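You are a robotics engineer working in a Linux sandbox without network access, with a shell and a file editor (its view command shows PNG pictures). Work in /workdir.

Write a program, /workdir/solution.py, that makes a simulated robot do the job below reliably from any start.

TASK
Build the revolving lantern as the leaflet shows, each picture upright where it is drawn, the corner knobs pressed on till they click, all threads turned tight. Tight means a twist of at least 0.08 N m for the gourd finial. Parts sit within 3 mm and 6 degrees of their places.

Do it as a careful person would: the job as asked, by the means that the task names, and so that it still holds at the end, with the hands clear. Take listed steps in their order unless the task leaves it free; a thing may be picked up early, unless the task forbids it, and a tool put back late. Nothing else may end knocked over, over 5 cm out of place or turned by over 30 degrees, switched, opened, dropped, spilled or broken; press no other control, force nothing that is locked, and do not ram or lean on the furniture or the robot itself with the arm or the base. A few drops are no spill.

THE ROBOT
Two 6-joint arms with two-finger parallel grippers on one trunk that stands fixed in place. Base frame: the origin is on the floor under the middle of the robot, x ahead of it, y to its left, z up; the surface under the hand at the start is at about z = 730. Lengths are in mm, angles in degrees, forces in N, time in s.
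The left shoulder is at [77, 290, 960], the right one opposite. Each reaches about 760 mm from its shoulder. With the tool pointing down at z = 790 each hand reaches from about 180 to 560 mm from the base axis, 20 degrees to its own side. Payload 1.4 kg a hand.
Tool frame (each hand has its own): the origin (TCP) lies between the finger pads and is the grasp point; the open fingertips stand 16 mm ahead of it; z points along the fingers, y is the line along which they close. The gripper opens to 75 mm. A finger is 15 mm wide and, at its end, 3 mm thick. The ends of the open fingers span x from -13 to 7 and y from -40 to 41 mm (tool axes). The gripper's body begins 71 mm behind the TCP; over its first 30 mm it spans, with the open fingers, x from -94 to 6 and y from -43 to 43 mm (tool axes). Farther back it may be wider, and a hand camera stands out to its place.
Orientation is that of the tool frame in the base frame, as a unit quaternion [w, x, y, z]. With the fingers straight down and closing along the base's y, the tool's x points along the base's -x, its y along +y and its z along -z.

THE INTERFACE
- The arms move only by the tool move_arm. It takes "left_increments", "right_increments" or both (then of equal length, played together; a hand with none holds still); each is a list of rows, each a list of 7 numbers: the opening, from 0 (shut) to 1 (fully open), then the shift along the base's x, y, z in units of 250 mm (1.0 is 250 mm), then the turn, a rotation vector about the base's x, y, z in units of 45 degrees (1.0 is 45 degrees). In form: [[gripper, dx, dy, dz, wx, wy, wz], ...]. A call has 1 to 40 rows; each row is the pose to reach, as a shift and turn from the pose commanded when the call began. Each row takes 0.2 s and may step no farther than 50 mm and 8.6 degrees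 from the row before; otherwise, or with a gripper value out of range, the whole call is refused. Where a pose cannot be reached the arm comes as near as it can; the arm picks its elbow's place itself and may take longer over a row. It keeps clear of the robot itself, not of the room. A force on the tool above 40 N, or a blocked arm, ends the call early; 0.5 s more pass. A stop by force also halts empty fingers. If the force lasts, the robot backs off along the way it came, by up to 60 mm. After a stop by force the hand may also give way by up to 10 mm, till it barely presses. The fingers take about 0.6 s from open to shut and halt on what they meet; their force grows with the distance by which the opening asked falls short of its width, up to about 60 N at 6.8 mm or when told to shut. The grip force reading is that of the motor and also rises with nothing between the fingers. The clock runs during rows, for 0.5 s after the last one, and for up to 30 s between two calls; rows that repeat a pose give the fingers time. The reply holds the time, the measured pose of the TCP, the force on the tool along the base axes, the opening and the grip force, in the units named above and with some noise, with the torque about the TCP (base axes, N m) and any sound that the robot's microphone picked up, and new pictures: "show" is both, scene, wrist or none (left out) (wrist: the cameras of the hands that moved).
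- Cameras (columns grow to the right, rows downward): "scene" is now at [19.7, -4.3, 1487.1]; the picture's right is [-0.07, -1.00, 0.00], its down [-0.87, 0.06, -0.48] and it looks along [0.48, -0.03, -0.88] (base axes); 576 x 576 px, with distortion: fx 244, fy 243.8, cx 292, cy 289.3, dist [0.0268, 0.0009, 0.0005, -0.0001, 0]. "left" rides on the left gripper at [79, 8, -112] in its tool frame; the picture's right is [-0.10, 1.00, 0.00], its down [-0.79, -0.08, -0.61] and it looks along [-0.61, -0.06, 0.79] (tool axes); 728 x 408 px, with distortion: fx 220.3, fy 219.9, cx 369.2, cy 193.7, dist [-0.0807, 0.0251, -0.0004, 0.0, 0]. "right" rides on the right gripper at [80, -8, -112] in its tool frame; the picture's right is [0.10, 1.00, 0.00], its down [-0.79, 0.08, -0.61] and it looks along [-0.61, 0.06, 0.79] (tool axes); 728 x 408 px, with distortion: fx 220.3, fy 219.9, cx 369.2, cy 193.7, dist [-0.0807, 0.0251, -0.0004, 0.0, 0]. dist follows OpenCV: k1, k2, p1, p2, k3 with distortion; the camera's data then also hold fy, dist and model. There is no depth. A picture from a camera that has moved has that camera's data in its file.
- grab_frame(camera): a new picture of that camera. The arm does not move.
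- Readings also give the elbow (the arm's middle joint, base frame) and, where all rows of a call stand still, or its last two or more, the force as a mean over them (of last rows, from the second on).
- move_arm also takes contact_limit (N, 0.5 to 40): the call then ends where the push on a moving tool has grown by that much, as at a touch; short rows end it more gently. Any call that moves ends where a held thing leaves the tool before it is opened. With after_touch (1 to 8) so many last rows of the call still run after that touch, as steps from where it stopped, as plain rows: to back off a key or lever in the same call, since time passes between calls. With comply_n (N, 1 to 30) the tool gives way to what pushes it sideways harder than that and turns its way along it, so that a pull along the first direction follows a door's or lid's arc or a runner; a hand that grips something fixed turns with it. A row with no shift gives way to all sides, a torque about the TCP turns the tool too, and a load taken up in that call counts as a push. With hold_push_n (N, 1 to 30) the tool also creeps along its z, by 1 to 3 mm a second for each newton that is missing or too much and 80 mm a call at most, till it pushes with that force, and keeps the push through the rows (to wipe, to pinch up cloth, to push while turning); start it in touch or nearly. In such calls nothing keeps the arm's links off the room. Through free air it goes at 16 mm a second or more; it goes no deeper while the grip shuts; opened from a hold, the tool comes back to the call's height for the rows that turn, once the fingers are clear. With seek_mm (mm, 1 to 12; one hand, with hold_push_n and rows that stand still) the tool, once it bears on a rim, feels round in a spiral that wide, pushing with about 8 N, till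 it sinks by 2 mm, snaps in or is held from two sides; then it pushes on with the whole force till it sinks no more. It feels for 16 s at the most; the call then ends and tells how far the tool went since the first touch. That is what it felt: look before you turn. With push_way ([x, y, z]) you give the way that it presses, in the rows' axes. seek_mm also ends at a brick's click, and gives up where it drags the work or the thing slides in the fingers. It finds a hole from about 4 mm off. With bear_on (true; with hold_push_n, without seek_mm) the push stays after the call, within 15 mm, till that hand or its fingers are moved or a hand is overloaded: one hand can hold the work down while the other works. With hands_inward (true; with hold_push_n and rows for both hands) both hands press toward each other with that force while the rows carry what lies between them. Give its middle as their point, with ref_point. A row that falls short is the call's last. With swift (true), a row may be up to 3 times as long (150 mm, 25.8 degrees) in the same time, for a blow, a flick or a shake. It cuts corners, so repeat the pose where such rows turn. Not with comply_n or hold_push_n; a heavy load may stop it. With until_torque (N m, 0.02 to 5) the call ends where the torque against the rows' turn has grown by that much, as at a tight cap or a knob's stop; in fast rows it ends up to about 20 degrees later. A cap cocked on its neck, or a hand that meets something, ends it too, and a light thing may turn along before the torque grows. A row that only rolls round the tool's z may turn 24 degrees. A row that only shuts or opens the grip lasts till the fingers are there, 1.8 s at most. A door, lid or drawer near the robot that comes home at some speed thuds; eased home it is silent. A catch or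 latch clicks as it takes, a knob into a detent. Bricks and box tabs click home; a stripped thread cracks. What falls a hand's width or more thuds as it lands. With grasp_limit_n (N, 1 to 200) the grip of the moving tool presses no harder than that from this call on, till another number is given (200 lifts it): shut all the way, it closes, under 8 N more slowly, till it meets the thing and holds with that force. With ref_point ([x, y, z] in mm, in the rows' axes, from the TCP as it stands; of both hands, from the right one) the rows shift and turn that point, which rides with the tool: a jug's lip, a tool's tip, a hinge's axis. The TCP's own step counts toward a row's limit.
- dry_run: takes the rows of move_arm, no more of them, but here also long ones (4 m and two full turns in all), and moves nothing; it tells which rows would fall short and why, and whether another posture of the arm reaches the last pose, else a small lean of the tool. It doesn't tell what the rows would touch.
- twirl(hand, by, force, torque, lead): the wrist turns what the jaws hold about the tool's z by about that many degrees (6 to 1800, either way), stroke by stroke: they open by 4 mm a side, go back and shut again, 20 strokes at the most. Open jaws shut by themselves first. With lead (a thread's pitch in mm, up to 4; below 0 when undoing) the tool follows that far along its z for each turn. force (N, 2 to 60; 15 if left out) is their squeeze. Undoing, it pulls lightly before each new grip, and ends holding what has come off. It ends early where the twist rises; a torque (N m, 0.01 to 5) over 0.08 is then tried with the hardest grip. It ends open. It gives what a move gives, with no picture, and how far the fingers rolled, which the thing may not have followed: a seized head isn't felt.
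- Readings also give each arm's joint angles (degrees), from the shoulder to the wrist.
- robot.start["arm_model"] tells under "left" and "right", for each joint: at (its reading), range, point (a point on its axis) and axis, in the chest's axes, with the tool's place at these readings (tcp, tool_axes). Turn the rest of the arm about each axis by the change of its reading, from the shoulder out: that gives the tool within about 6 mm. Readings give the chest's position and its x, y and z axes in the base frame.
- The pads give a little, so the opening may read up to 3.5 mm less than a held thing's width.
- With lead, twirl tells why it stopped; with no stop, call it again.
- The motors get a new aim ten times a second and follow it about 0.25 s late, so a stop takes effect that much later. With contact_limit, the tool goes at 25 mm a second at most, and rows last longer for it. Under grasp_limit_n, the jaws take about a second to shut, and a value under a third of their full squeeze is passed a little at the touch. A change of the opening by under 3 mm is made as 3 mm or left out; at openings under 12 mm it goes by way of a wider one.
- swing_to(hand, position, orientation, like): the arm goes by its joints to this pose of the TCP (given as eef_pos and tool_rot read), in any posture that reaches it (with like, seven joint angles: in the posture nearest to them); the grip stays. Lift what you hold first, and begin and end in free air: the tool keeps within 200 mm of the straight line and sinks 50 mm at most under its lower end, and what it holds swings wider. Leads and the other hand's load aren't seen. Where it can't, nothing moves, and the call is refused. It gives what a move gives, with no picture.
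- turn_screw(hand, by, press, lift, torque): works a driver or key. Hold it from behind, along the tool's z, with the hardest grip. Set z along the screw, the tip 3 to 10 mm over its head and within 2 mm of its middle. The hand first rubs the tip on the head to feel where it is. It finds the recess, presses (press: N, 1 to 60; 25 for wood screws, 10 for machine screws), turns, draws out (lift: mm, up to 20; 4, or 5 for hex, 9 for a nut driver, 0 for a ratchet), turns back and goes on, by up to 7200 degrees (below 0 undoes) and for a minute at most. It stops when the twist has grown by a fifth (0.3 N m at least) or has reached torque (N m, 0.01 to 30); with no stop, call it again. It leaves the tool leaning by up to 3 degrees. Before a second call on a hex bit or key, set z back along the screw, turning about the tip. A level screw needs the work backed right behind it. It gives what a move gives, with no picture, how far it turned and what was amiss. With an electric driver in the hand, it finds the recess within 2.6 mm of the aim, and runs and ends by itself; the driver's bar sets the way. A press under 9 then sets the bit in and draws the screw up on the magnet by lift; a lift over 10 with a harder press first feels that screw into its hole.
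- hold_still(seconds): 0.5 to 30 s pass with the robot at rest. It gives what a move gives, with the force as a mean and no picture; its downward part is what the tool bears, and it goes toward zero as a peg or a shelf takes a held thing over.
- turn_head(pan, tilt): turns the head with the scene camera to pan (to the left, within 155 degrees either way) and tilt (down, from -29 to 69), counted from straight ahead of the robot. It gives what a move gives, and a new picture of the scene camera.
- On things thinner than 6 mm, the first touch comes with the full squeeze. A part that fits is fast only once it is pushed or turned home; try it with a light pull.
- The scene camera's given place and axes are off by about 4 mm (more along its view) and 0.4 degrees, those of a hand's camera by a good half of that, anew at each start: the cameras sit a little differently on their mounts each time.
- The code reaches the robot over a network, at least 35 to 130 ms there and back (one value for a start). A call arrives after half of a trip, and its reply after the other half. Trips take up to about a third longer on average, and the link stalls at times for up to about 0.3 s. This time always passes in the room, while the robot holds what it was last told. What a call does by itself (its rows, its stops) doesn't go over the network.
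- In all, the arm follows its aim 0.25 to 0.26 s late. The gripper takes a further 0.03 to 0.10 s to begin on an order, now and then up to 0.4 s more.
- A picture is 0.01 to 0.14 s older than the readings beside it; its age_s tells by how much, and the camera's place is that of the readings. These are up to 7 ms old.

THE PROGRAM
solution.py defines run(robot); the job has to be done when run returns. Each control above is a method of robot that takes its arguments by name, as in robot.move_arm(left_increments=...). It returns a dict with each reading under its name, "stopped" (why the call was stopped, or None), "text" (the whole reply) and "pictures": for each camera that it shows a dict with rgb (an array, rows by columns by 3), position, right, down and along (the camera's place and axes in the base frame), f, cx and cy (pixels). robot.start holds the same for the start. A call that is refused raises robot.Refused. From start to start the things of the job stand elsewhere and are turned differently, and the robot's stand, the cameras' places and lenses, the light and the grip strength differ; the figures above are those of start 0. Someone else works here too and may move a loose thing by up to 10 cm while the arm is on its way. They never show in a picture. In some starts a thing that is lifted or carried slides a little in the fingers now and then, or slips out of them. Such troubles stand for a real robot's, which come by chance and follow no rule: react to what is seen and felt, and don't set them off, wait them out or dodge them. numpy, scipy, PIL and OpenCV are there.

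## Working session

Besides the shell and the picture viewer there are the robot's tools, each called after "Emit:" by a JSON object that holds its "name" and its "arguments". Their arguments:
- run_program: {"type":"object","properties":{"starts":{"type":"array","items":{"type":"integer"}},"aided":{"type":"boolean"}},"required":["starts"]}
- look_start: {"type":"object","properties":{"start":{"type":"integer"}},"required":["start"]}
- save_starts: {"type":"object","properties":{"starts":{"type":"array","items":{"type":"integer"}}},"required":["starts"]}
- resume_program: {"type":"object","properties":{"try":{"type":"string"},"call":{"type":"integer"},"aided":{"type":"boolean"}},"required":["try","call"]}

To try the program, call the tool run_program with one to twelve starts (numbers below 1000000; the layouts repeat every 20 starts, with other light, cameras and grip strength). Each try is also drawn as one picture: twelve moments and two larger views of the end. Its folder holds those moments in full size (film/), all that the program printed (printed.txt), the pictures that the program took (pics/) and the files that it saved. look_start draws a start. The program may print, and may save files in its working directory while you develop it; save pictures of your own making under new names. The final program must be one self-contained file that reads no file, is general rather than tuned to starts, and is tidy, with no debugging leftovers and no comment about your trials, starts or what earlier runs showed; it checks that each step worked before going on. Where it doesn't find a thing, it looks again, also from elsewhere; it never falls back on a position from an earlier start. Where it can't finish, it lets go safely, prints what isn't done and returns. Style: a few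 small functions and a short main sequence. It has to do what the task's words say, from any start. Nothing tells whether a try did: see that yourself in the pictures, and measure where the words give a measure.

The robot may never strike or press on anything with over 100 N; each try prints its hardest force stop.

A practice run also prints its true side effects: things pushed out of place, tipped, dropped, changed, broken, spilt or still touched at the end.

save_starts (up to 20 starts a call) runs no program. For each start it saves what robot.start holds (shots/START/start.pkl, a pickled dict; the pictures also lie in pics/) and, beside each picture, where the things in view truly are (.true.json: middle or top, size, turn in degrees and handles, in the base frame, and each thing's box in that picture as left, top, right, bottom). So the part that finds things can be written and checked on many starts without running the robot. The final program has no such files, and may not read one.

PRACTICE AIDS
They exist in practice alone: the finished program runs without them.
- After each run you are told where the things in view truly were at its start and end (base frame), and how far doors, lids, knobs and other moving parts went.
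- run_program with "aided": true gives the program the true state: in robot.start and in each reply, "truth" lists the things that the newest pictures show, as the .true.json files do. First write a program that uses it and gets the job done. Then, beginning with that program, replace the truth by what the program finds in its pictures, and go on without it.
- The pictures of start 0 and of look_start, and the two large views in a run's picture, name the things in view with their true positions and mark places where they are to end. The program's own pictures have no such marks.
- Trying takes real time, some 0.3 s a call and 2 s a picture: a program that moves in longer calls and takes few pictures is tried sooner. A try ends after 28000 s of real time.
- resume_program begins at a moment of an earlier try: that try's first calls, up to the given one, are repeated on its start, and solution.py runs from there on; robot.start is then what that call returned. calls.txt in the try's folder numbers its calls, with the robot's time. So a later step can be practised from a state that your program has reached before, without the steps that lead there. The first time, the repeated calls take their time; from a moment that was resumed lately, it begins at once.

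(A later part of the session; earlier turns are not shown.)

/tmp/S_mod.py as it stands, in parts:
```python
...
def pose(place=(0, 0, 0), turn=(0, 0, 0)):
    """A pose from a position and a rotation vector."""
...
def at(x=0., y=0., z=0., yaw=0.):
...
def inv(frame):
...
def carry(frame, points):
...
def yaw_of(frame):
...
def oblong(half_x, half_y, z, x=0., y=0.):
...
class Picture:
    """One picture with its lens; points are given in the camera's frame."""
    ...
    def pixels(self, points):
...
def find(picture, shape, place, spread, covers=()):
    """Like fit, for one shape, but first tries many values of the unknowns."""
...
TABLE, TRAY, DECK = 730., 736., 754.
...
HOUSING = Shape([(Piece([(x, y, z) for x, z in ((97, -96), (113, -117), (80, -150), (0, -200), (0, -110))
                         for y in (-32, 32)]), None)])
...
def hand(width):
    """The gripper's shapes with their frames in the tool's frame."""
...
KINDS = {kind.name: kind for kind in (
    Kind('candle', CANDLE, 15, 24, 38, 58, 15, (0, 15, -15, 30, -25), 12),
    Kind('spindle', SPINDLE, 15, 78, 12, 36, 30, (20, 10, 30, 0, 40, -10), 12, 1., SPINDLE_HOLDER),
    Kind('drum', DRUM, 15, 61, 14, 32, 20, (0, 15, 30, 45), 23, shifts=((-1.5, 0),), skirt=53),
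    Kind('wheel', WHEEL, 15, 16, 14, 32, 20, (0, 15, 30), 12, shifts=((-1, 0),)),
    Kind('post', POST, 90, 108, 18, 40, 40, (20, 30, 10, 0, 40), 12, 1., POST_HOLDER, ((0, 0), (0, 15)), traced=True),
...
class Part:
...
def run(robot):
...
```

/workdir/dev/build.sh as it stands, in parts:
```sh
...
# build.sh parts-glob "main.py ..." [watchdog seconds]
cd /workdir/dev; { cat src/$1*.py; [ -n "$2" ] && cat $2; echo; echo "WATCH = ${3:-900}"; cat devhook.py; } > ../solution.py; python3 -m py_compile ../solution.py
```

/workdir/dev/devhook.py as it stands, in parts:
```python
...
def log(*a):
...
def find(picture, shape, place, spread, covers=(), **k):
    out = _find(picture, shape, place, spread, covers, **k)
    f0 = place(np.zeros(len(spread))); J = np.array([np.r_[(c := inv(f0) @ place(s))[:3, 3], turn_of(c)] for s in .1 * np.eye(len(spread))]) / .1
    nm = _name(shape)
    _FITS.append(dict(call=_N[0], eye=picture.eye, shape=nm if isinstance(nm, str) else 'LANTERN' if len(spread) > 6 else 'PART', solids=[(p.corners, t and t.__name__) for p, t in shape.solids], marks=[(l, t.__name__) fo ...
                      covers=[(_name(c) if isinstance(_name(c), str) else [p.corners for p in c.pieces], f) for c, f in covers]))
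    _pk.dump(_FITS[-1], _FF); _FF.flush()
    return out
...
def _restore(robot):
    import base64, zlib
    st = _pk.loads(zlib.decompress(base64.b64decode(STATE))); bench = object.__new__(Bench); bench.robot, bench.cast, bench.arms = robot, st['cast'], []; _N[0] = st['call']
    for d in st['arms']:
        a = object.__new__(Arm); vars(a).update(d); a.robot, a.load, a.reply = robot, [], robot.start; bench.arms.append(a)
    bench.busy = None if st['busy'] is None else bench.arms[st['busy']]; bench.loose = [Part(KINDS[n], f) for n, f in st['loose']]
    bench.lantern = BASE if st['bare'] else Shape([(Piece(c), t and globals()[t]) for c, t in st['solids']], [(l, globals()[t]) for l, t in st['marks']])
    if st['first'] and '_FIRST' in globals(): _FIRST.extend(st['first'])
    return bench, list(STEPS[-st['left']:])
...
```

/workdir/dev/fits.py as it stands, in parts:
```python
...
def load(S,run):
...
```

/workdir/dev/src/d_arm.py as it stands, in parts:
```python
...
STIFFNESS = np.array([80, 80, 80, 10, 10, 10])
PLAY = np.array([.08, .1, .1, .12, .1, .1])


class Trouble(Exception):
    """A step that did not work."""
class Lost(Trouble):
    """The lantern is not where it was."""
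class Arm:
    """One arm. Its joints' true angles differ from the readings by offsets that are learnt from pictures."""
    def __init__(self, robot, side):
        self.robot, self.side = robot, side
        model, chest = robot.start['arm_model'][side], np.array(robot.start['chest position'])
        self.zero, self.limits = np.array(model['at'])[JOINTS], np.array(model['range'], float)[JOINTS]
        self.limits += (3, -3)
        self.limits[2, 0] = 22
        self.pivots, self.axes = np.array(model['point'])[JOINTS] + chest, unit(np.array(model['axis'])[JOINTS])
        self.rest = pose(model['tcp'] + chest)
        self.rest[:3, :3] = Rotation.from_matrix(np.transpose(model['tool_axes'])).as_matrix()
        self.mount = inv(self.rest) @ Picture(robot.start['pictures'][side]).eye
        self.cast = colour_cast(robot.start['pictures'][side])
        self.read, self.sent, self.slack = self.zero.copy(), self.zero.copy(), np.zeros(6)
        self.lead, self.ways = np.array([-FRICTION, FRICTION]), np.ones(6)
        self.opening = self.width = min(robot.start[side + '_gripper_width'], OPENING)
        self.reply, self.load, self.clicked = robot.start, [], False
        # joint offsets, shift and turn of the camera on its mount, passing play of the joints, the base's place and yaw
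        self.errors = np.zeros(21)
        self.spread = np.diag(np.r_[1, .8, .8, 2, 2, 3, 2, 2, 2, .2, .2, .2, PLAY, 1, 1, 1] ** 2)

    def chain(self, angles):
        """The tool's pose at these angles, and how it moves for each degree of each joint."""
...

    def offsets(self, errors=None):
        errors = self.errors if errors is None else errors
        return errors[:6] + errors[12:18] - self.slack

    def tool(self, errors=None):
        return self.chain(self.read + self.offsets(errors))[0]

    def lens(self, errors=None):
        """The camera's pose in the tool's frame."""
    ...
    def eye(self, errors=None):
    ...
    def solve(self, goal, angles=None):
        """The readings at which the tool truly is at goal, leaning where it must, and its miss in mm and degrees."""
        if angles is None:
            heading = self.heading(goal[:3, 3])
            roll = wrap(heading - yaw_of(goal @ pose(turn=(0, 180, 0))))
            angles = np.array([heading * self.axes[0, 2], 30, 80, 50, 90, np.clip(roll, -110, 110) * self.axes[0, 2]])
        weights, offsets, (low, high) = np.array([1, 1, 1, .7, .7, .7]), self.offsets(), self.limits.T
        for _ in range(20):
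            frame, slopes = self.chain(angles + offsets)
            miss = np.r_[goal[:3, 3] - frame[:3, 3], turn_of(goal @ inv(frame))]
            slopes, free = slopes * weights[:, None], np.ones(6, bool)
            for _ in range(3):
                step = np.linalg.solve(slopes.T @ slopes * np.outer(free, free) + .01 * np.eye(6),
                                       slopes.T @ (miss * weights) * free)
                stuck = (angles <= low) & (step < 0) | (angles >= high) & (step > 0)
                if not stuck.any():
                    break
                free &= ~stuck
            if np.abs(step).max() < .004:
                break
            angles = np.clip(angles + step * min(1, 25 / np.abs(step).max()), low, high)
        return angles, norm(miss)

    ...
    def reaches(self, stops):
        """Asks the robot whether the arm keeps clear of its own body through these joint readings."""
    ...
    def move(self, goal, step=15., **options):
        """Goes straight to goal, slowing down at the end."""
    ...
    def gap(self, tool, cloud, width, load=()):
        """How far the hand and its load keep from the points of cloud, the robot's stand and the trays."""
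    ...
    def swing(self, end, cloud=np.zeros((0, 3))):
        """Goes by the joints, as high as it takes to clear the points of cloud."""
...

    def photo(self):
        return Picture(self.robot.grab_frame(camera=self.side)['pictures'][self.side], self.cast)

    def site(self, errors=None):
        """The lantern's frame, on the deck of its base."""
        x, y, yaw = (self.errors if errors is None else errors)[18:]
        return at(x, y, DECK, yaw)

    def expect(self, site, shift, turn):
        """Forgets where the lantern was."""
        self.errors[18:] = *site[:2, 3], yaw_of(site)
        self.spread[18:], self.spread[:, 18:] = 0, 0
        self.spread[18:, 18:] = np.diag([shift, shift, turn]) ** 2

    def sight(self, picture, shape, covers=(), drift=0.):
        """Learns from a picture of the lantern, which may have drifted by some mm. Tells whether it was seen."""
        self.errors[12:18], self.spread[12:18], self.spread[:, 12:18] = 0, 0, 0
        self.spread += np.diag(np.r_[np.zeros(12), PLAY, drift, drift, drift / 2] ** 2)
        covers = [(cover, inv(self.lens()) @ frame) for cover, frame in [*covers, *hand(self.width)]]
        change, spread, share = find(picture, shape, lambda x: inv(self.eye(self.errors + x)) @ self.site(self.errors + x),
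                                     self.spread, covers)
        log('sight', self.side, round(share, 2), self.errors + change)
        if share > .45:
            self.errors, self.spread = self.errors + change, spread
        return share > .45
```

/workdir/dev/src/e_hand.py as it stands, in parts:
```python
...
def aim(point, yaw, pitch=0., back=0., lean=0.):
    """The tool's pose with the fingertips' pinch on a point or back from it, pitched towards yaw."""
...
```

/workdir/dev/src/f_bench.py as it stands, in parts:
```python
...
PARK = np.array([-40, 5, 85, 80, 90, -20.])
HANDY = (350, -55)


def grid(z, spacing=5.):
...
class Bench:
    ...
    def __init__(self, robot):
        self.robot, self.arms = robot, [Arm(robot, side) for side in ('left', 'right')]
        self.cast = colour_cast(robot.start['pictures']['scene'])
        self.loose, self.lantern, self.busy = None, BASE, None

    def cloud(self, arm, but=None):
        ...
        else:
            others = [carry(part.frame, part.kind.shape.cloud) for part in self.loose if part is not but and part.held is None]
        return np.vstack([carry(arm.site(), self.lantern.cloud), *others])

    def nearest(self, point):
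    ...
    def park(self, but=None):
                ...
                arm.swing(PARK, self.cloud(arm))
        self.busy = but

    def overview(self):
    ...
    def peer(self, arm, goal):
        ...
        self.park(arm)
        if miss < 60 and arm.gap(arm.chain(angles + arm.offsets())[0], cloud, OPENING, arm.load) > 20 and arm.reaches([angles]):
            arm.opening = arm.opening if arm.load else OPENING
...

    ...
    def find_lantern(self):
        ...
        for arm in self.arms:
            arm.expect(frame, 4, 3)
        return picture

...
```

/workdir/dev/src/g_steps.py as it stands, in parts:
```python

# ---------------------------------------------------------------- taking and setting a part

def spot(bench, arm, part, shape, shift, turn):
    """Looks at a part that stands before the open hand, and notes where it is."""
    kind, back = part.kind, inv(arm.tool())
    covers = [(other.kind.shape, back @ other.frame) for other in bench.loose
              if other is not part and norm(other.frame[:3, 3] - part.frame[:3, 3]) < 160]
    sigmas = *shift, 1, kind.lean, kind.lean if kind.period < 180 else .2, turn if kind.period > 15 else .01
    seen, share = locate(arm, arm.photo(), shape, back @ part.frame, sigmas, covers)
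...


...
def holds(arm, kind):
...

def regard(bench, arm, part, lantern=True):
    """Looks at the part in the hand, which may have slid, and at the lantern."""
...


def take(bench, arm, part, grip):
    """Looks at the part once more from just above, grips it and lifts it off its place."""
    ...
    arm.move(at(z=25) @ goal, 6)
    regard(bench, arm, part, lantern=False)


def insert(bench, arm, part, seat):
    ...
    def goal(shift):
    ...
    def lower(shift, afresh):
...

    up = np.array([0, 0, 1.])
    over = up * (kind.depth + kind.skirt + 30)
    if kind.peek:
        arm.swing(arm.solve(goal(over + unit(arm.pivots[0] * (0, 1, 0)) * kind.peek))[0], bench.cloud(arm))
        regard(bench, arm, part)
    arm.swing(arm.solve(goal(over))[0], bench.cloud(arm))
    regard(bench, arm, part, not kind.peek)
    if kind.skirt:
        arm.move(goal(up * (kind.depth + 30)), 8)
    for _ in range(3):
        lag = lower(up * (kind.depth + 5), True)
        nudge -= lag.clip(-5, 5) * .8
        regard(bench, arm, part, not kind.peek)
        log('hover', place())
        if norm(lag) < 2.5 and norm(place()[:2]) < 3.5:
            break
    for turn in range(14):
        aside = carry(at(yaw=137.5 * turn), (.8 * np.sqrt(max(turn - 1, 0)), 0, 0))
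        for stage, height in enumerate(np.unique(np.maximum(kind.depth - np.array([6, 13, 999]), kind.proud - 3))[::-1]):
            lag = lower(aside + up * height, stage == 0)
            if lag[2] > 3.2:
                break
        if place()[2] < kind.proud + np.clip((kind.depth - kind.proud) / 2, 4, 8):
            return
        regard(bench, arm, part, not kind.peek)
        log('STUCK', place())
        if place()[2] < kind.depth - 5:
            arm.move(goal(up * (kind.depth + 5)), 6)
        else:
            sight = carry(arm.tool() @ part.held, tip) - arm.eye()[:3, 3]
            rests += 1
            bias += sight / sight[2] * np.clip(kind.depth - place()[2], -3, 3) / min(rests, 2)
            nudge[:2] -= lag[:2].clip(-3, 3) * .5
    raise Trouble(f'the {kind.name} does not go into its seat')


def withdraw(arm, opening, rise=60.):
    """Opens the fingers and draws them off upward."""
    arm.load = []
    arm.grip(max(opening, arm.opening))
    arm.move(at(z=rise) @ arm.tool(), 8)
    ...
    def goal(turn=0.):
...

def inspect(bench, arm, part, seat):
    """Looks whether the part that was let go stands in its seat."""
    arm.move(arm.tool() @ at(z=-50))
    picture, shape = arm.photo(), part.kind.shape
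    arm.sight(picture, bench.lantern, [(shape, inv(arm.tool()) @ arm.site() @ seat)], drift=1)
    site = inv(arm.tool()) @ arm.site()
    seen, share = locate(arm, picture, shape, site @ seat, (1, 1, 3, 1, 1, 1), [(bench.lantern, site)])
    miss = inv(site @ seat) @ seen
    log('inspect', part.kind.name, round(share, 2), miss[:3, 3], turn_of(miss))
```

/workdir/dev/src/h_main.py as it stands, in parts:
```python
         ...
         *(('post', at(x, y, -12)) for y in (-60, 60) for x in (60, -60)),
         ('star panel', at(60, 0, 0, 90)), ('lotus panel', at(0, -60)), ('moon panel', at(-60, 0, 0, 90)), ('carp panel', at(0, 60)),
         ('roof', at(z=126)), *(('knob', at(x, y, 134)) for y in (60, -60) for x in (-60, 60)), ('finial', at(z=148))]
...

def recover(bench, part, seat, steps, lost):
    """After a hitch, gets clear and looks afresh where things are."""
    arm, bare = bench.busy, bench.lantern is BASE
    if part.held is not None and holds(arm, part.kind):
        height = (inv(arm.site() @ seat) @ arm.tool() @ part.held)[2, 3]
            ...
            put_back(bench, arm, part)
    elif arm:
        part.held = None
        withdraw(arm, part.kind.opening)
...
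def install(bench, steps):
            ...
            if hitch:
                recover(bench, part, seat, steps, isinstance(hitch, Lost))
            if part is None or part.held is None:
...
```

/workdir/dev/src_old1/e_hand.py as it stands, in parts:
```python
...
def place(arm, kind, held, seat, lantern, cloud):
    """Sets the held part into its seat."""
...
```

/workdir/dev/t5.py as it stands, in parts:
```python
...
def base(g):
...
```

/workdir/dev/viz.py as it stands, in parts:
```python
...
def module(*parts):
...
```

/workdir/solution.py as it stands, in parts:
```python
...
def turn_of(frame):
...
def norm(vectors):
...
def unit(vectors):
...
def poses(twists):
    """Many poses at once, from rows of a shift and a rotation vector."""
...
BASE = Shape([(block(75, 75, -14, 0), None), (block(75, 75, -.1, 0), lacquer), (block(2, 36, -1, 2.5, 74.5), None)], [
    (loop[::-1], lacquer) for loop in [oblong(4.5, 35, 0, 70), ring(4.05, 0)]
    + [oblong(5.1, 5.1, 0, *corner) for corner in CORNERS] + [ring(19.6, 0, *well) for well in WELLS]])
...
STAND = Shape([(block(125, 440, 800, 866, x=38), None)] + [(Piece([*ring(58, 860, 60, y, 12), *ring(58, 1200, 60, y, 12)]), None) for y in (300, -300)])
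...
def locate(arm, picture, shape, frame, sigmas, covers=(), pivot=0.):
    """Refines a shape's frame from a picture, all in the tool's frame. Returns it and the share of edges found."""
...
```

```bash
cd /workdir/dev; for r in $(ls ../runs | cut -c1-3 | sort -u | tail -12); do ss=$(ls -d ../runs/${r}_start*/truth.pkl 2>/dev/null | sed 's/.*start\([0-9]*\).*/\1/'); [ -n "$ss" ] && { echo "run $r: $(echo $ss)"; python3 mv.py $r $ss 2>/dev/null | awk '/^[0-9]/{s=$1;next} {print "  s" s, $0}' | grep -v "base.*/\(8[6-9]\|9[0-4]\)$" | cut -c1-120 | head -12; }; done
```

```text
run 029: 0 1 10 11 2 3 5 6 7 8
  s1    23:lantern base [352.0, -119.0, 742.0]/-6->[336.0, -70.0, 742.0]/60
  s11    22:lantern base [468.0, -109.0, 742.0]/64->[407.0, -84.0, 742.0]/64
  s2    24:lantern base [377.0, -134.0, 742.0]/-99->[352.0, -68.0, 742.0]/32
  s7    15:lantern base [505.0, -174.0, 742.0]/-167->[545.0, -227.0, 742.0]/-167
run 030: 1 11 13 3 4 5 7 9
  s1    22:lantern base [352.0, -119.0, 742.0]/-6->[336.0, -65.0, 742.0]/61
  s11    131:paper shadow drum [510.0, -328.0, 768.0]/-87->[486.0, -347.0, 768.0]/-87
  s13    22:lantern base [519.0, 19.0, 742.0]/-45->[561.0, 80.0, 742.0]/-45
  s13    47:lantern base [561.0, 80.0, 742.0]/-45->[401.0, -46.0, 747.0]/49
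  s3    139:paper shadow drum [570.0, -300.0, 768.0]/-90->[565.0, -299.0, 768.0]/-117
  s5    158:paper shadow drum [618.0, -322.0, 768.0]/-89->[615.0, -330.0, 768.0]/-103
  s7    105:tin candle new [407.0, -497.0, 749.0] tilt 0
  s9    23:lantern base [508.0, -109.0, 742.0]/-15->[340.0, -73.0, 742.0]/58
  s9    146:paper shadow drum [564.0, -338.0, 768.0]/-88->[537.0, -354.0, 768.0]/-85
run 035: 11 13 17 2 3 4 5 6 7 9
  s13    25:lantern base [519.0, 19.0, 742.0]/-45->[402.0, -35.0, 742.0]/50
  s2    24:lantern base [377.0, -134.0, 742.0]/-99->[342.0, -64.0, 742.0]/32
  s9    23:lantern base [508.0, -109.0, 742.0]/-15->[340.0, -73.0, 742.0]/26
```

```bash
cd /workdir/dev; rm -rf src_old3; cp -r src src_old3; python3 - <<'E'
import re
p='src/d_arm.py';s=open(p).read()
s=s.replace("""PLAY = np.array([.08, .1, .1, .12, .1, .1])
""","""HOME = np.array([0, 24.4, 81, 74.5, 89.4, 0])

# What an arm learns from pictures: its joints' offsets, its camera's shift and turn on the mount, the passing play of the
# joints, the shift of the whole arm, the lantern's place and yaw, and the shift and turn of a part in the fingers.
OFFSET, MOUNT, PLAY, SHIFT, SITE, SLIP = (slice(*ends) for ends in itertools.pairwise((0, 6, 12, 18, 21, 24, 30)))
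SIGMAS = np.array([.4, .4, .5, 2.4, 1.4, 2.6, 2, 2, 2, .2, .2, .2, .1, .15, .15, .22, .14, .12, 1.8, 1.8, 2, *np.ones(9)])
""")
s=s.replace("""        # joint offsets, shift and turn of the camera on its mount, passing play of the joints, the base's place and yaw
        self.errors = np.zeros(21)
        self.spread = np.diag(np.r_[1, .8, .8, 2, 2, 3, 2, 2, 2, .2, .2, .2, PLAY, 1, 1, 1] ** 2)
""","""        self.home_slopes, self.sighted = self.chain(HOME)[1][:3], self.zero
        self.errors, self.spread = np.zeros(len(SIGMAS)), np.diag(SIGMAS ** 2)
        self.errors[SHIFT] = 1, 0, -4
""")
s=s.replace("""    def offsets(self, errors=None):
        errors = self.errors if errors is None else errors
        return errors[:6] + errors[12:18] - self.slack

    def tool(self, errors=None):
        return self.chain(self.read + self.offsets(errors))[0]
""","""    def truly(self, angles, errors=None):
        \"\"\"Like chain, but where the tool truly is at these readings, which are about right at the home pose.\"\"\"
        errors = self.errors if errors is None else errors
        frame, slopes = self.chain(angles + errors[OFFSET] + errors[PLAY] - self.slack)
        frame[:3, 3] += errors[SHIFT] - self.home_slopes @ errors[OFFSET]
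        return frame, slopes

    def tool(self, errors=None):
        return self.truly(self.read, errors)[0]
""")
s=s.replace("""        errors = self.errors if errors is None else errors
        return pose(errors[6:9]) @ self.mount @ pose(turn=errors[9:12])""","""        shift, turn = (self.errors if errors is None else errors)[MOUNT].reshape(2, 3)
        return pose(shift) @ self.mount @ pose(turn=turn)""")
s=s.replace("weights, offsets, (low, high) = np.array([1, 1, 1, .7, .7, .7]), self.offsets(), self.limits.T","weights, (low, high) = np.array([1, 1, 1, .7, .7, .7]), self.limits.T")
s=s.replace("self.chain(angles + offsets)","self.truly(angles)")
s=re.sub(r"self\.chain\((\w+) \+ self\.offsets\(\)\)",r"self.truly(\1)",s)
s=s[:s.index("    def site(self")]+'''    def site(self, errors=None):
        """The lantern's frame, on the deck of its base."""
        x, y, yaw = (self.errors if errors is None else errors)[SITE]
        return at(x, y, DECK, yaw)

    def bodies(self):
        """The shapes of the hand and its load, with their frames in the tool's."""
        return [*hand(self.width), (HOUSING, at()), *self.load]

    def forget(self, unknowns, values, sigmas):
        self.errors[unknowns], self.spread[unknowns], self.spread[:, unknowns] = values, 0, 0
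        self.spread[unknowns, unknowns] = np.diag(np.square(sigmas))

    def expect(self, site, shift, turn):
        self.forget(SITE, (*site[:2, 3], yaw_of(site)), (shift, shift, turn))

    def photo(self):
        """A new picture. What was known of the joints' play fades as far as they have moved since the last."""
        keep = np.ones(len(SIGMAS))
        keep[PLAY], self.sighted = .8 * np.exp(-np.abs(self.read - self.sighted).max() / 15), self.read
        self.errors, self.spread = keep * self.errors, np.outer(keep, keep) * self.spread + np.diag((1 - keep ** 2) * SIGMAS ** 2)
        return Picture(self.robot.grab_frame(camera=self.side)['pictures'][self.side], self.cast)

    def learn(self, picture, shape, place, covers, unknowns, *doubts):
        """Learns from a shape whose frame in the camera's is place(errors). Tells whether it was seen.

        Some unknowns may have changed by the first of the doubts; a further one is taken if it fits clearly better.
        """
        best = None, None, .32
        for doubt in doubts:
            spread = self.spread.copy()
            spread[unknowns, unknowns] += np.diag(np.square(doubt))
            found = find(picture, shape, lambda x: place(self.errors + x), spread, covers)
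            log('learn', self.side, 'slip' if unknowns == SLIP else 'site', round(found[2], 2), (self.errors + found[0])[unknowns], (self.errors + found[0])[:9])
            best = found if found[2] > best[2] + .1 else best
            if best[2] > .8:
                break
        if best[0] is not None:
            self.errors, self.spread = self.errors + best[0], best[1]
        return best[0] is not None

    def sight(self, picture, shape, covers=(), drift=0.):
        """Learns from a picture of the lantern, which may have drifted by some mm. Tells whether it was seen."""
        covers = [(cover, inv(self.lens()) @ frame) for cover, frame in [*covers, *hand(self.width)]]
        return self.learn(picture, shape, lambda errors: inv(self.eye(errors)) @ self.site(errors), covers, SITE,
                          (drift, drift, drift / 2))
'''
s=s.replace('''    def photo(self):
        return Picture(self.robot.grab_frame(camera=self.side)['pictures'][self.side], self.cast)

''','')
open(p,'w').write(s)
for p in('src/e_hand.py','src/f_bench.py'):
    s=open(p).read();s=s.replace("arm.chain(angles + arm.offsets())","arm.truly(angles)");open(p,'w').write(s)
E
grep -n "offsets()" src/*; python3 --version
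cat > t34.py <<'E'
"""lookout candidates"""
import viz,pickle,numpy as np,itertools
S=viz.module('abcdefgh');np.set_printoptions(precision=0,suppress=True,linewidth=200)
st=pickle.load(open('/workdir/shots/0/start.pkl','rb'))
class R: start=st
for side,sg in(('right',-1),):
  a=S.Arm(R,side)
  for site in((345,-70),(400,-45)):
    for dist,bear,h,off,pitch in itertools.product((250,310),(57,75,110,130),(240,),(20,40),(20,)):
        cam=S.carry(S.at(*site,S.DECK,sg*bear),(dist,0,h));g=S.aim((0,0,0),sg*bear+180+sg*off,pitch);g[:3,3]=cam-g[:3,:3]@a.mount[:3,3]
        q,m=a.solve(g);P=S.Picture(st['pictures'][side]);px=P.pixels(S.carry(S.inv(g@a.mount)@S.at(*site,S.DECK),np.vstack([S.oblong(70,70,z) for z in(0,148)])))
        print(site,dist,bear,h,off,pitch,'tcp',g[:3,3]-(*site,754),'q',q,'miss',round(m),'px',px.min(0),px.max(0))
E
python3 t34.py
```

```text
Python 3.13.15
(345, -70) 250 57 240 20 20 tcp [ 104. -101.  162.] q [ 16.  31.  78.  70.  70. -87.] miss 0 px [352.  93.] [523. 261.]
(345, -70) 250 57 240 40 20 tcp [143. -97. 162.] q [ 16.  37.  68.  67.  72. -66.] miss 0 px [419.  82.] [646. 250.]
(345, -70) 250 75 240 20 20 tcp [  68. -128.  162.] q [ 14.  19.  96.  59.  71. -70.] miss 0 px [365. 105.] [520. 258.]
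(345, -70) 250 75 240 40 20 tcp [ 106. -136.  162.] q [ 12.  24.  89.  55.  74. -51.] miss 0 px [418.  68.] [637. 254.]
(345, -70) 250 110 240 20 20 tcp [ -18. -144.  162.] q [ 16.  -4. 122.  45.  79. -32.] miss 0 px [340.  88.] [500. 262.]
(345, -70) 250 110 240 40 20 tcp [   9. -172.  162.] q [ 10.  -1. 119.  43.  83. -19.] miss 0 px [405.  58.] [613. 257.]
(345, -70) 250 130 240 20 20 tcp [ -66. -129.  162.] q [ 25. -15. 131.  44.  88.  -5.] miss 0 px [343.  87.] [516. 263.]
(345, -70) 250 130 240 40 20 tcp [ -50. -165.  162.] q [ 16. -14. 131.  44.  92.   6.] miss 0 px [410.  67.] [637. 254.]
(345, -70) 310 57 240 20 20 tcp [ 137. -151.  162.] q [  9.  37.  68.  77.  70. -95.] miss 0 px [364. 131.] [507. 271.]
(345, -70) 310 57 240 40 20 tcp [ 176. -147.  162.] q [  8.  44.  56.  74.  71. -74.] miss 0 px [432. 118.] [624. 261.]
(345, -70) 310 75 240 20 20 tcp [  83. -186.  162.] q [  4.  21.  93.  63.  70. -80.] miss 0 px [376. 140.] [503. 268.]
(345, -70) 310 75 240 40 20 tcp [ 122. -194.  162.] q [  3.  26.  85.  59.  72. -60.] miss 0 px [436. 109.] [615. 264.]
(345, -70) 310 110 240 20 20 tcp [ -39. -200.  162.] q [  4. -10. 127.  49.  76. -44.] miss 0 px [357. 127.] [490. 271.]
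(345, -70) 310 110 240 40 20 tcp [ -12. -229.  162.] q [ -1.  -6. 124.  45.  80. -30.] miss 0 px [422. 101.] [601. 266.]
(345, -70) 310 130 240 20 20 tcp [-105. -175.  162.] q [ 16. -28. 139.  49.  85. -13.] miss 0 px [358. 126.] [502. 271.]
(345, -70) 310 130 240 40 20 tcp [ -89. -211.  162.] q [  5. -26. 138.  48.  88.  -4.] miss 0 px [425. 107.] [619. 264.]
(400, -45) 250 57 240 20 20 tcp [ 104. -101.  162.] q [ 17.  48.  50.  81.  70. -85.] miss 0 px [352.  93.] [523. 261.]
(400, -45) 250 57 240 40 20 tcp [143. -97. 162.] q [ 17.  60.  27.  85.  72. -65.] miss 0 px [419.  82.] [646. 250.]
(400, -45) 250 75 240 20 20 tcp [  68. -128.  162.] q [ 15.  32.  76.  65.  71. -68.] miss 0 px [365. 105.] [520. 258.]
(400, -45) 250 75 240 40 20 tcp [ 106. -136.  162.] q [ 13.  38.  67.  62.  74. -50.] miss 0 px [418.  68.] [637. 254.]
(400, -45) 250 110 240 20 20 tcp [ -18. -144.  162.] q [ 18.   9. 109.  46.  79. -31.] miss 0 px [340.  88.] [500. 262.]
(400, -45) 250 110 240 40 20 tcp [   9. -172.  162.] q [ 13.  12. 105.  44.  84. -16.] miss 0 px [405.  58.] [613. 257.]
(400, -45) 250 130 240 20 20 tcp [ -66. -129.  162.] q [ 25.  -1. 119.  42.  88.  -5.] miss 0 px [343.  87.] [516. 263.]
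(400, -45) 250 130 240 40 20 tcp [ -50. -165.  162.] q [ 18.  -1. 119.  42.  93.   7.] miss 0 px [410.  67.] [637. 254.]
(400, -45) 310 57 240 20 20 tcp [ 137. -151.  162.] q [ 11.  53.  41.  85.  70. -92.] miss 2 px [364. 131.] [507. 271.]
(400, -45) 310 57 240 40 20 tcp [ 176. -147.  162.] q [ 10.  63.  22.  85.  70. -73.] miss 5 px [432. 118.] [624. 261.]
(400, -45) 310 75 240 20 20 tcp [  83. -186.  162.] q [  7.  34.  73.  68.  70. -77.] miss 0 px [376. 140.] [503. 268.]
(400, -45) 310 75 240 40 20 tcp [ 122. -194.  162.] q [  6.  40.  63.  66.  73. -57.] miss 0 px [436. 109.] [615. 264.]
(400, -45) 310 110 240 20 20 tcp [ -39. -200.  162.] q [  8.   2. 116.  47.  77. -40.] miss 0 px [357. 127.] [490. 271.]
(400, -45) 310 110 240 40 20 tcp [ -12. -229.  162.] q [  3.   6. 112.  44.  81. -25.] miss 0 px [422. 101.] [601. 266.]
(400, -45) 310 130 240 20 20 tcp [-105. -175.  162.] q [ 18. -13. 129.  44.  86. -11.] miss 0 px [358. 126.] [502. 271.]
(400, -45) 310 130 240 40 20 tcp [ -89. -211.  162.] q [ 10. -11. 129.  43.  90.   0.] miss 0 px [425. 107.] [619. 264.]
```

```bash
cd /workdir/dev; python3 - <<'E'
p='src/f_bench.py';s=open(p).read()
s=s.replace("""HANDY = (350, -55)
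""","""HANDY = (350, -55)
LOOKOUTS = ((135, 110, 160, 80), (120, 150, 160, 75), (150, 185, 160, 75), (120, 170, 225, 70), (-50, 185, 190, 10))
""")
s=s.replace("self.loose, self.lantern, self.busy = None, BASE, None","self.loose, self.lantern, self.busy, self.lookout = None, BASE, None, None")
s=s.replace("""        return np.vstack([carry(arm.site(), self.lantern.cloud), *others])
""","""        other = self.other(arm)
        return np.vstack([carry(arm.site(), self.lantern.cloud), other.cloud(other.tool()), *others])

    def other(self, arm):
        return self.arms[arm is self.arms[0]]
""")
s=s.replace("""        self.busy = but
""","""        self.busy, self.lookout = but, None

    def post_lookout(self, arm, goals):
        \"\"\"Brings the other hand to where it sees the lantern from the side, clear of the arm at these poses.\"\"\"
        other = self.other(arm)
        side, cloud = np.sign(other.pivots[0, 1]), np.vstack([self.cloud(other), *map(arm.cloud, goals)])
        for x, y, z, yaw in LOOKOUTS:
            angles, miss = other.solve(aim(other.site()[:3, 3] + (x, side * y, z), -side * yaw, 20))
            if miss < 25 and other.gap(other.truly(angles)[0], cloud, 12) > 40:
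                if np.abs(other.read - angles).max() > 5:
                    if not other.reaches([angles]):
                        continue
                    other.opening = 12
                    other.swing(angles, self.cloud(other))
                log('lookout', x, y, z)
                self.lookout = other
                return
        self.park(arm)

    def relay(self, arm, errors=None):
        \"\"\"The arm's tool in the frame of the lookout's tool, by way of the lantern that both have seen.\"\"\"
        return inv(self.lookout.tool()) @ self.lookout.site() @ inv(arm.site(errors)) @ arm.tool(errors)
""")
open(p,'w').write(s)

p='src/d_arm.py';s=open(p).read()
s=s.replace("""    def forget(self""","""    def cloud(self, tool):
        return np.vstack([carry(tool @ frame, shape.cloud[::3]) for shape, frame in self.bodies()])

    def forget(self""")
s=s.replace('''        Some unknowns may have changed by the first of the doubts; a further one is taken if it fits clearly better.
        """
        best = None, None, .32
''','''        Some unknowns may have changed by the first of the doubts; a further one is taken if it fits clearly better.
        The covers, which may hide it, are given in the camera's frame.
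        """
        best = None, None, .32
''')
open(p,'w').write(s)

p='src/g_steps.py';s=open(p).read()
s=s.replace("""    covers = [(other.kind.shape, back @ other.frame) for other in bench.loose
              if other is not part and norm(other.frame[:3, 3] - part.frame[:3, 3]) < 160]
""","""    covers = [(STAND, back)] + [(other.kind.shape, back @ other.frame) for other in bench.loose
                                if other is not part and norm(other.frame[:3, 3] - part.frame[:3, 3]) < 160]
""")
a,b=s.index("def regard("),s.index("def take(")
s=s[:a]+'''def seen_from(frame, bodies):
    return [(shape, frame @ place) for shape, place in bodies]


def regard(bench, arm, part, near=True):
    """Looks at the part in the hand, which may have slid, and if near, at the lantern, also by the lookout.

    Tells whether the part was seen from two sides.
    """
    kind, picture, other, back = part.kind, arm.photo(), bench.lookout, inv(arm.lens())
    if not holds(arm, kind):
        raise Trouble(f'the {kind.name} is not in the hand as it should be')

    def slid(errors):
        return back @ part.taken @ at(z=kind.pinch) @ pose(*errors[SLIP].reshape(2, 3)) @ at(z=-kind.pinch)

    def note():
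        part.held = arm.lens() @ slid(arm.errors)
        arm.load = [(kind.shape, part.held)]

    arm.forget(SLIP, 0, FIRM)
    covers = seen_from(back, hand(arm.width)) + [(bench.lantern, inv(arm.eye()) @ arm.site())]
    if arm.learn(picture, kind.front or kind.shape, slid, covers, SLIP, 0 * FIRM, SLID) or not arm.load:
        note()
    found, twice = near and arm.sight(picture, bench.lantern, arm.load, drift=.7), False
    if near and other:
        picture = other.photo()
        if other.sight(picture, bench.lantern, seen_from(bench.relay(arm), arm.bodies()), drift=.7):
            lantern = inv(other.eye()) @ other.site()
            covers = seen_from(inv(other.lens()), hand(other.width) + seen_from(bench.relay(arm), arm.bodies()[:-1]))
            found = True
            twice = arm.learn(picture, kind.shape, lambda errors: lantern @ inv(arm.site(errors)) @ arm.eye(errors) @ slid(errors),
                              covers + [(bench.lantern, lantern)], SLIP, FIRM * (1, 0, 1, 0, .7, 0), SLID)
    if twice:
        note()
        part.taken = part.held
    if near and not found and (other or not kind.peek):
        raise Lost('the lantern is not where it was')
    return twice


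'''+s[b:]
s=s.replace("regard(bench, arm, part, lantern=False)","regard(bench, arm, part, near=False)")
a,b=s.index("    up = np.array([0, 0, 1.])"),s.index("def withdraw(")
s=s[:a]+'''    up = np.array([0, 0, 1.])
    over = up * (kind.depth + kind.skirt + 30)
    bench.post_lookout(arm, [goal(over), goal(0 * up)])
    if kind.peek:
        arm.swing(arm.solve(goal(over + unit(arm.pivots[0] * (0, 1, 0)) * kind.peek))[0], bench.cloud(arm))
        regard(bench, arm, part)
    arm.swing(arm.solve(goal(over))[0], bench.cloud(arm))
    regard(bench, arm, part)
    log('over', place())
    if kind.skirt:
        arm.move(goal(up * (kind.depth + 30)), 8)
    for _ in range(3):
        lag = lower(up * (kind.depth + 5), True)
        nudge -= lag.clip(-5, 5) * .8
        regard(bench, arm, part)
        log('hover', place())
        if norm(lag) < 2.5 and norm(place()[:2]) < 3.5:
            break
    for turn in range(14):
        aside = carry(at(yaw=137.5 * turn), (.8 * np.sqrt(max(turn - 1, 0)), 0, 0))
        for stage, height in enumerate(np.unique(np.maximum(kind.depth - np.array([6, 13, 999]), kind.proud - 3))[::-1]):
            lag = lower(aside + up * height, stage == 0)
            if lag[2] > 3.2:
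                break
            if stage and height > 50:
                regard(bench, arm, part)
                log('entered', place())
                if norm(place()[:2]) > 3.5:
                    break
        twice = regard(bench, arm, part)
        log('END', twice, place(), turn_of(arm.tool() @ part.held @ inv(arm.site() @ seat)))
        if place()[2] < kind.proud + min((kind.depth - kind.proud) / 2, 5) and norm(place()[:2]) < 5:
            return
        log('STUCK')
        if place()[2] < kind.depth - 5:
            arm.move(goal(up * (kind.depth + 5)), 6)
        else:
            sight = carry(arm.tool() @ part.held, tip) - arm.eye()[:3, 3]
            rests += 1
            bias = (bias + sight / sight[2] * np.clip(kind.depth - place()[2], -3, 3) / min(rests, 2)) * (not twice)
            nudge[:2] -= lag[:2].clip(-3, 3) * .5
    raise Trouble(f'the {kind.name} does not go into its seat')


'''+s[b:]
s=s.replace("""# ---------------------------------------------------------------- taking and setting a part
""","""# ---------------------------------------------------------------- taking and setting a part

FIRM, SLID = np.array([1, .6, 1, .3, 1, .3]), np.array([2, 0, 5, 0, 5, 0])

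""")
a=s.index("def inspect(")
s=s[:a]+'''def inspect(bench, arm, part, seat):
    """Looks whether the part that was let go stands in its seat."""
    arm.move(arm.tool() @ at(z=-50))
    for viewer in filter(None, (bench.lookout, arm)):
        picture, shape = viewer.photo(), part.kind.shape
        covers = [] if viewer is arm else seen_from(bench.relay(arm), arm.bodies())
        viewer.sight(picture, bench.lantern, covers + [(shape, inv(viewer.tool()) @ viewer.site() @ seat)], drift=1)
        site = inv(viewer.tool()) @ viewer.site()
        seen, share = locate(viewer, picture, shape, site @ seat, (1, 1, 3, 1, 1, 1), covers + [(bench.lantern, site)])
        miss = inv(site @ seat) @ seen
        log('inspect', viewer.side, part.kind.name, round(share, 2), miss[:3, 3], turn_of(miss))
'''
open(p,'w').write(s)

p='src/h_main.py';s=open(p).read()
s=s.replace("""('star panel', at(60, 0, 0, 90)), ('lotus panel', at(0, -60)), ('moon panel', at(-60, 0, 0, 90)), ('carp panel', at(0, 60)),""",
"""('moon panel', at(-60, 0, 0, 90)), ('carp panel', at(0, 60)), ('star panel', at(60, 0, 0, 90)), ('lotus panel', at(0, -60)),""")
s=s.replace("def recover(bench, part, seat, steps, lost):","def recover(bench, arm, part, seat, steps, lost):").replace("    arm, bare = bench.busy, bench.lantern is BASE\n","    bare = bench.lantern is BASE\n")
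s=s.replace("    elif arm:\n","    elif bench.busy is arm:\n").replace("recover(bench, part, seat, steps, isinstance","recover(bench, arm, part, seat, steps, isinstance")
open(p,'w').write(s)

p='devhook.py';s=open(p).read()
s=s.replace("bench.busy = None if","bench.lookout = None; bench.busy = None if")
s=s.replace("'LANTERN' if len(spread) > 6 else 'PART'","'LANTERN' if len(shape.solids) > 5 else 'PART'")
open(p,'w').write(s)
E
sed -i 's/arm.expect(frame, 4, 3)/arm.expect(frame, 6, 3)/' src/f_bench.py
grep -n "errors\[" src/*.py | grep -v "OFFSET\|SITE\|SLIP\|MOUNT\|SHIFT"; cat > lg.sh <<'E'
#!/bin/bash
# lg.sh run start [grep -v pattern]
sed 's/\(learn [a-z]* [a-z]* [0-9.]* \[[^]]*\]\).*/\1/' /workdir/runs/$1_start$2/log.txt | grep -v "joints allow\|^ \|^$\|Traceback" | grep -v "${3:-zzzz}" | sed 's/  */ /g; s/\[ /[/g' | cut -c1-${W:-170}
E
cat > sm.sh <<'E'
#!/bin/bash
# sm.sh run : one line a start
for d in $(ls -d /workdir/runs/$1_start* | sort -V); do echo "== ${d##*start}: $(tail -1 $d/log.txt | cut -c1-40)"; grep "=====\|TROUBLE\|STUCK\|Error" $d/log.txt | sed 's/===== //; s/.*STUCK.*/S/; s/ panel//; s/TROUBLE the/!/; s/is not where it was/lost/; s/\[\([0-9]*\)|\([0-9]*\)\] /\1:/' | cut -c1-60| tr '\n' ' '; echo; done
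E
chmod +x sm.sh; ./build.sh '[a-h]' xtruth.py 3000; python3 -m pyflakes ../solution.py 2>/dev/null | head
```

```text
src/d_arm.py:295:        self.errors[unknowns], self.spread[unknowns], self.spread[:, unknowns] = values, 0, 0
```

```bash
cd /workdir/dev; ls ../shots/0 ../shots/0/pics; cat > fake.py <<'E'
"""kinematics-only run of the sources: fake.py start"""
import sys,pickle,json,numpy as np,time,viz,glob
m=viz.module('abcdefgh');LOG=[];np.set_printoptions(precision=1,suppress=True,linewidth=200);m.log=lambda *a:LOG.append(' '.join(map(str,a)))
s0=int(sys.argv[1]);st=pickle.load(open(f'/workdir/shots/{s0}/start.pkl','rb'));ROWS=[0]
truth={}
for f in glob.glob(f'/workdir/shots/{s0}/pics/*.true.json'):
    d=json.load(open(f));d=d if isinstance(d,list) else d.get('things') or d.get('truth')
    for t in d: truth[t['name'],tuple(t['centre'])]=t
def local(name):
    f=sys._getframe(2)
    while f:
        if name in f.f_locals: return f.f_locals[name]
        f=f.f_back
def send(s,path,still=3,**k):
    s.read=s.sent=np.array(path[-1]);ROWS[0]+=len(path)+still+2.5;s.width=s.opening or (local('kind').width-.5 if local('kind') else 26.2)
    tw=local('twists');s.reply={s.side+'_ft_force':[0,0,0],s.side+'_gripper_force':0,s.side+'_ft_torque':[0,0,.07+.2*(len(tw or [])>30)]}
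    s.clicked=True
m.FRICTION=m.FRICTION*0;m.BACKLASH=m.BACKLASH*0
m.Arm.send=send;m.Arm.reaches=lambda s,x:True
m.find=lambda pic,shape,place,spread,covers=(),**k:(place(np.zeros(len(spread))) is None or np.zeros(len(spread)),np.linalg.cholesky(spread) is None or spread,1.)
N={'tin candle': 'candle', 'lantern spindle': 'spindle', 'paper shadow drum': 'drum', 'foil vane wheel': 'wheel', 'bamboo post': 'post','lantern roof': 'roof', 'red star panel': 'star panel', 'yellow carp panel': 'carp panel','blue moon panel': 'moon panel', 'green lotus panel': 'lotus panel'}
def identify(pictures,bench,names):
    P=[m.Part(m.KINDS[N[t['name']]],m.at(*t['centre'][:2],736,t['yaw'])) for t in truth.values() if t['name'] in N]
    return P+[m.Part(m.KINDS['knob'],m.at(0,-58)@p.frame) for p in P if p.kind.name=='post']+[m.Part(m.KINDS['finial'],m.at(0,-63)@p.frame) for p in P if p.kind.name=='spindle']
m.identify=identify
class R:
    start=st
    class Refused(Exception): pass
    def grab_frame(s,camera): return st
t=time.time()
try: m.run(R())
finally: print('\n'.join(l[:150] for l in LOG if l.startswith(tuple(sys.argv[2].split(','))if len(sys.argv)>2 else ('=====','plan','lookout','TROUBLE'))));print('cpu',time.time()-t,'sim',ROWS[0]*.2)
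E
timeout 500 python3 fake.py 0 2>&1 | tail -80
```

```text
../shots/0:
pics
start.pkl

../shots/0/pics:
000_left.json
000_left.png
000_left.true.json
000_right.json
000_right.png
000_right.true.json
000_scene.json
000_scene.png
000_scene.true.json

cpu 12.289592027664185 sim 27.3
Traceback (most recent call last):
  File "/workdir/dev/fake.py", line 31, in <module>
    try: m.run(R())
         ~~~~~^^^^^
  File "/tmp/S_mod.py", line 1428, in run
    set_base(bench)
    ~~~~~~~~^^^^^^^
  File "/tmp/S_mod.py", line 1360, in set_base
    shift_base(bench, right, place)
    ~~~~~~~~~~^^^^^^^^^^^^^^^^^^^^^
  File "/tmp/S_mod.py", line 1331, in shift_base
    arm.stoop(arm.site() @ grip @ at(z=-16), PINCH)
    ~~~~~~~~~^^^^^^^^^^^^^^^^^^^^^^^^^^^^^^^^^^^^^^
  File "/tmp/S_mod.py", line 713, in stoop
    self.send([*back, *(path + np.where(move > 0, self.lead[1], self.lead[0]))])
    ~~~~~~~~~^^^^^^^^^^^^^^^^^^^^^^^^^^^^^^^^^^^^^^^^^^^^^^^^^^^^^^^^^^^^^^^^^^^
  File "/workdir/dev/fake.py", line 16, in send
    tw=local('twists');s.reply={s.side+'_ft_force':[0,0,0],s.side+'_gripper_force':0,s.side+'_ft_torque':[0,0,.07+.2*(len(tw or [])>30)]}
                                                                                                                          ^^^^^^^^
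ValueError: The truth value of an array with more than one element is ambiguous. Use a.any() or a.all()
```

```bash
cd /workdir/dev; sed -i "s/len(tw or \[\])>30/isinstance(tw,list) and len(tw)>30/" fake.py; timeout 500 python3 fake.py 0 2>&1 | tail -80
```

```text
===== candle
plan 62 pitch 15 [ 4.3  0.  32.2] yaws 0 0 [  2.   29.5 125.5  40.   89.5   1.9]
lookout -50 185 190
===== candle
plan 63 pitch 15 [ 4.3  0.  32.2] yaws 30 0 [ -4.1  27.3 129.3  35.9  98.3 -33.2]
lookout 120 150 160
===== spindle
plan 6 pitch 10 [ 0.4  0.  87.2] yaws -30 30 [-32.9   3.9 136.8  29.2  89.5  -2.9]
lookout 150 185 160
===== drum
plan 23 pitch 15 [-1.9  0.  70.2] yaws 0 0 [ 0.  34.1 99.3 31.6 90.   0. ]
lookout 150 185 160
===== wheel
plan 2 pitch 0 [ 1.  0. 25.] yaws 0 0 [  0.   32.5 116.   31.5  90.    0. ]
lookout 150 185 160
===== post
plan 43 pitch 30 [ -2.8   0.  131.8] yaws -91 -90 [ 11.  -14.9 142.9  46.3  60.5 -78.5]
===== post
plan 3 pitch 20 [ -1.2   0.  117.1] yaws -1 -90 [ 19.5  -2.2 135.8  27.4  96.2  17.5]
lookout 135 110 160
===== post
plan 2 pitch 20 [ -1.2   0.  117.1] yaws -1 0 [ 15.5  11.7 120.5  28.4  94.9  13.7]
lookout 120 150 160
===== post
plan 2 pitch 20 [ -1.2   0.  117.1] yaws -1 -90 [ 12.9  25.1 102.2  33.1  94.   11.2]
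lookout 135 110 160
===== moon panel
plan 35 pitch 30 [-22.8   0.  121.8] yaws 89 -90 [ 12.4  -8.8 140.9  54.5 119.3 103.1]
lookout 135 110 160
===== carp panel
plan 18 pitch 30 [-22.8   0.  121.8] yaws 89 0 [  6.4  33.2  88.8  61.1 119.9  96.2]
lookout 135 110 160
===== star panel
plan 27 pitch 37 [ -3.8   0.  121.4] yaws 89 -90 [  9.6   7.2 127.   52.2 126.5 100.7]
lookout 150 185 160
===== lotus panel
plan 43 pitch 44 [  7.2   0.  120.9] yaws 89 0 [  9.1  22.2 109.9  55.6 133.5 101.2]
lookout 135 110 160
===== roof
plan 5 pitch 0 [ 2.  0. 26.] yaws 0 90 [-19.1  50.   83.   47.   90.  -19.1]
lookout 135 110 160
===== knob
plan 56 pitch 0 [ 2.  0. 21.] yaws -91 -120 [ 45.6  21.3 136.8  22.   90.  -45.4]
lookout 135 110 160
===== knob
plan 67 pitch 0 [ 2.  0. 21.] yaws -31 -150 [ 29.5  32.7 116.9  30.4  90.   -1.5]
lookout 120 150 160
===== knob
plan 73 pitch 40 [-4.3  0.  20.2] yaws 29 -90 [ 35.2  28.3 130.6   1.  125.4  57.7]
lookout 135 110 160
===== knob
plan 141 pitch 40 [-4.3  0.  20.2] yaws -1 0 [ 24.3  32.4 127.1 -17.1 104.7  18.3]
lookout 150 185 160
===== finial
plan 8 pitch 10 [-1.6  0.  18.2] yaws 0 30 [-42.3  23.  133.2  16.4  83.3 -41.9]
lookout 150 185 160
cpu 44.08758330345154 sim 1249.3000000000002
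```

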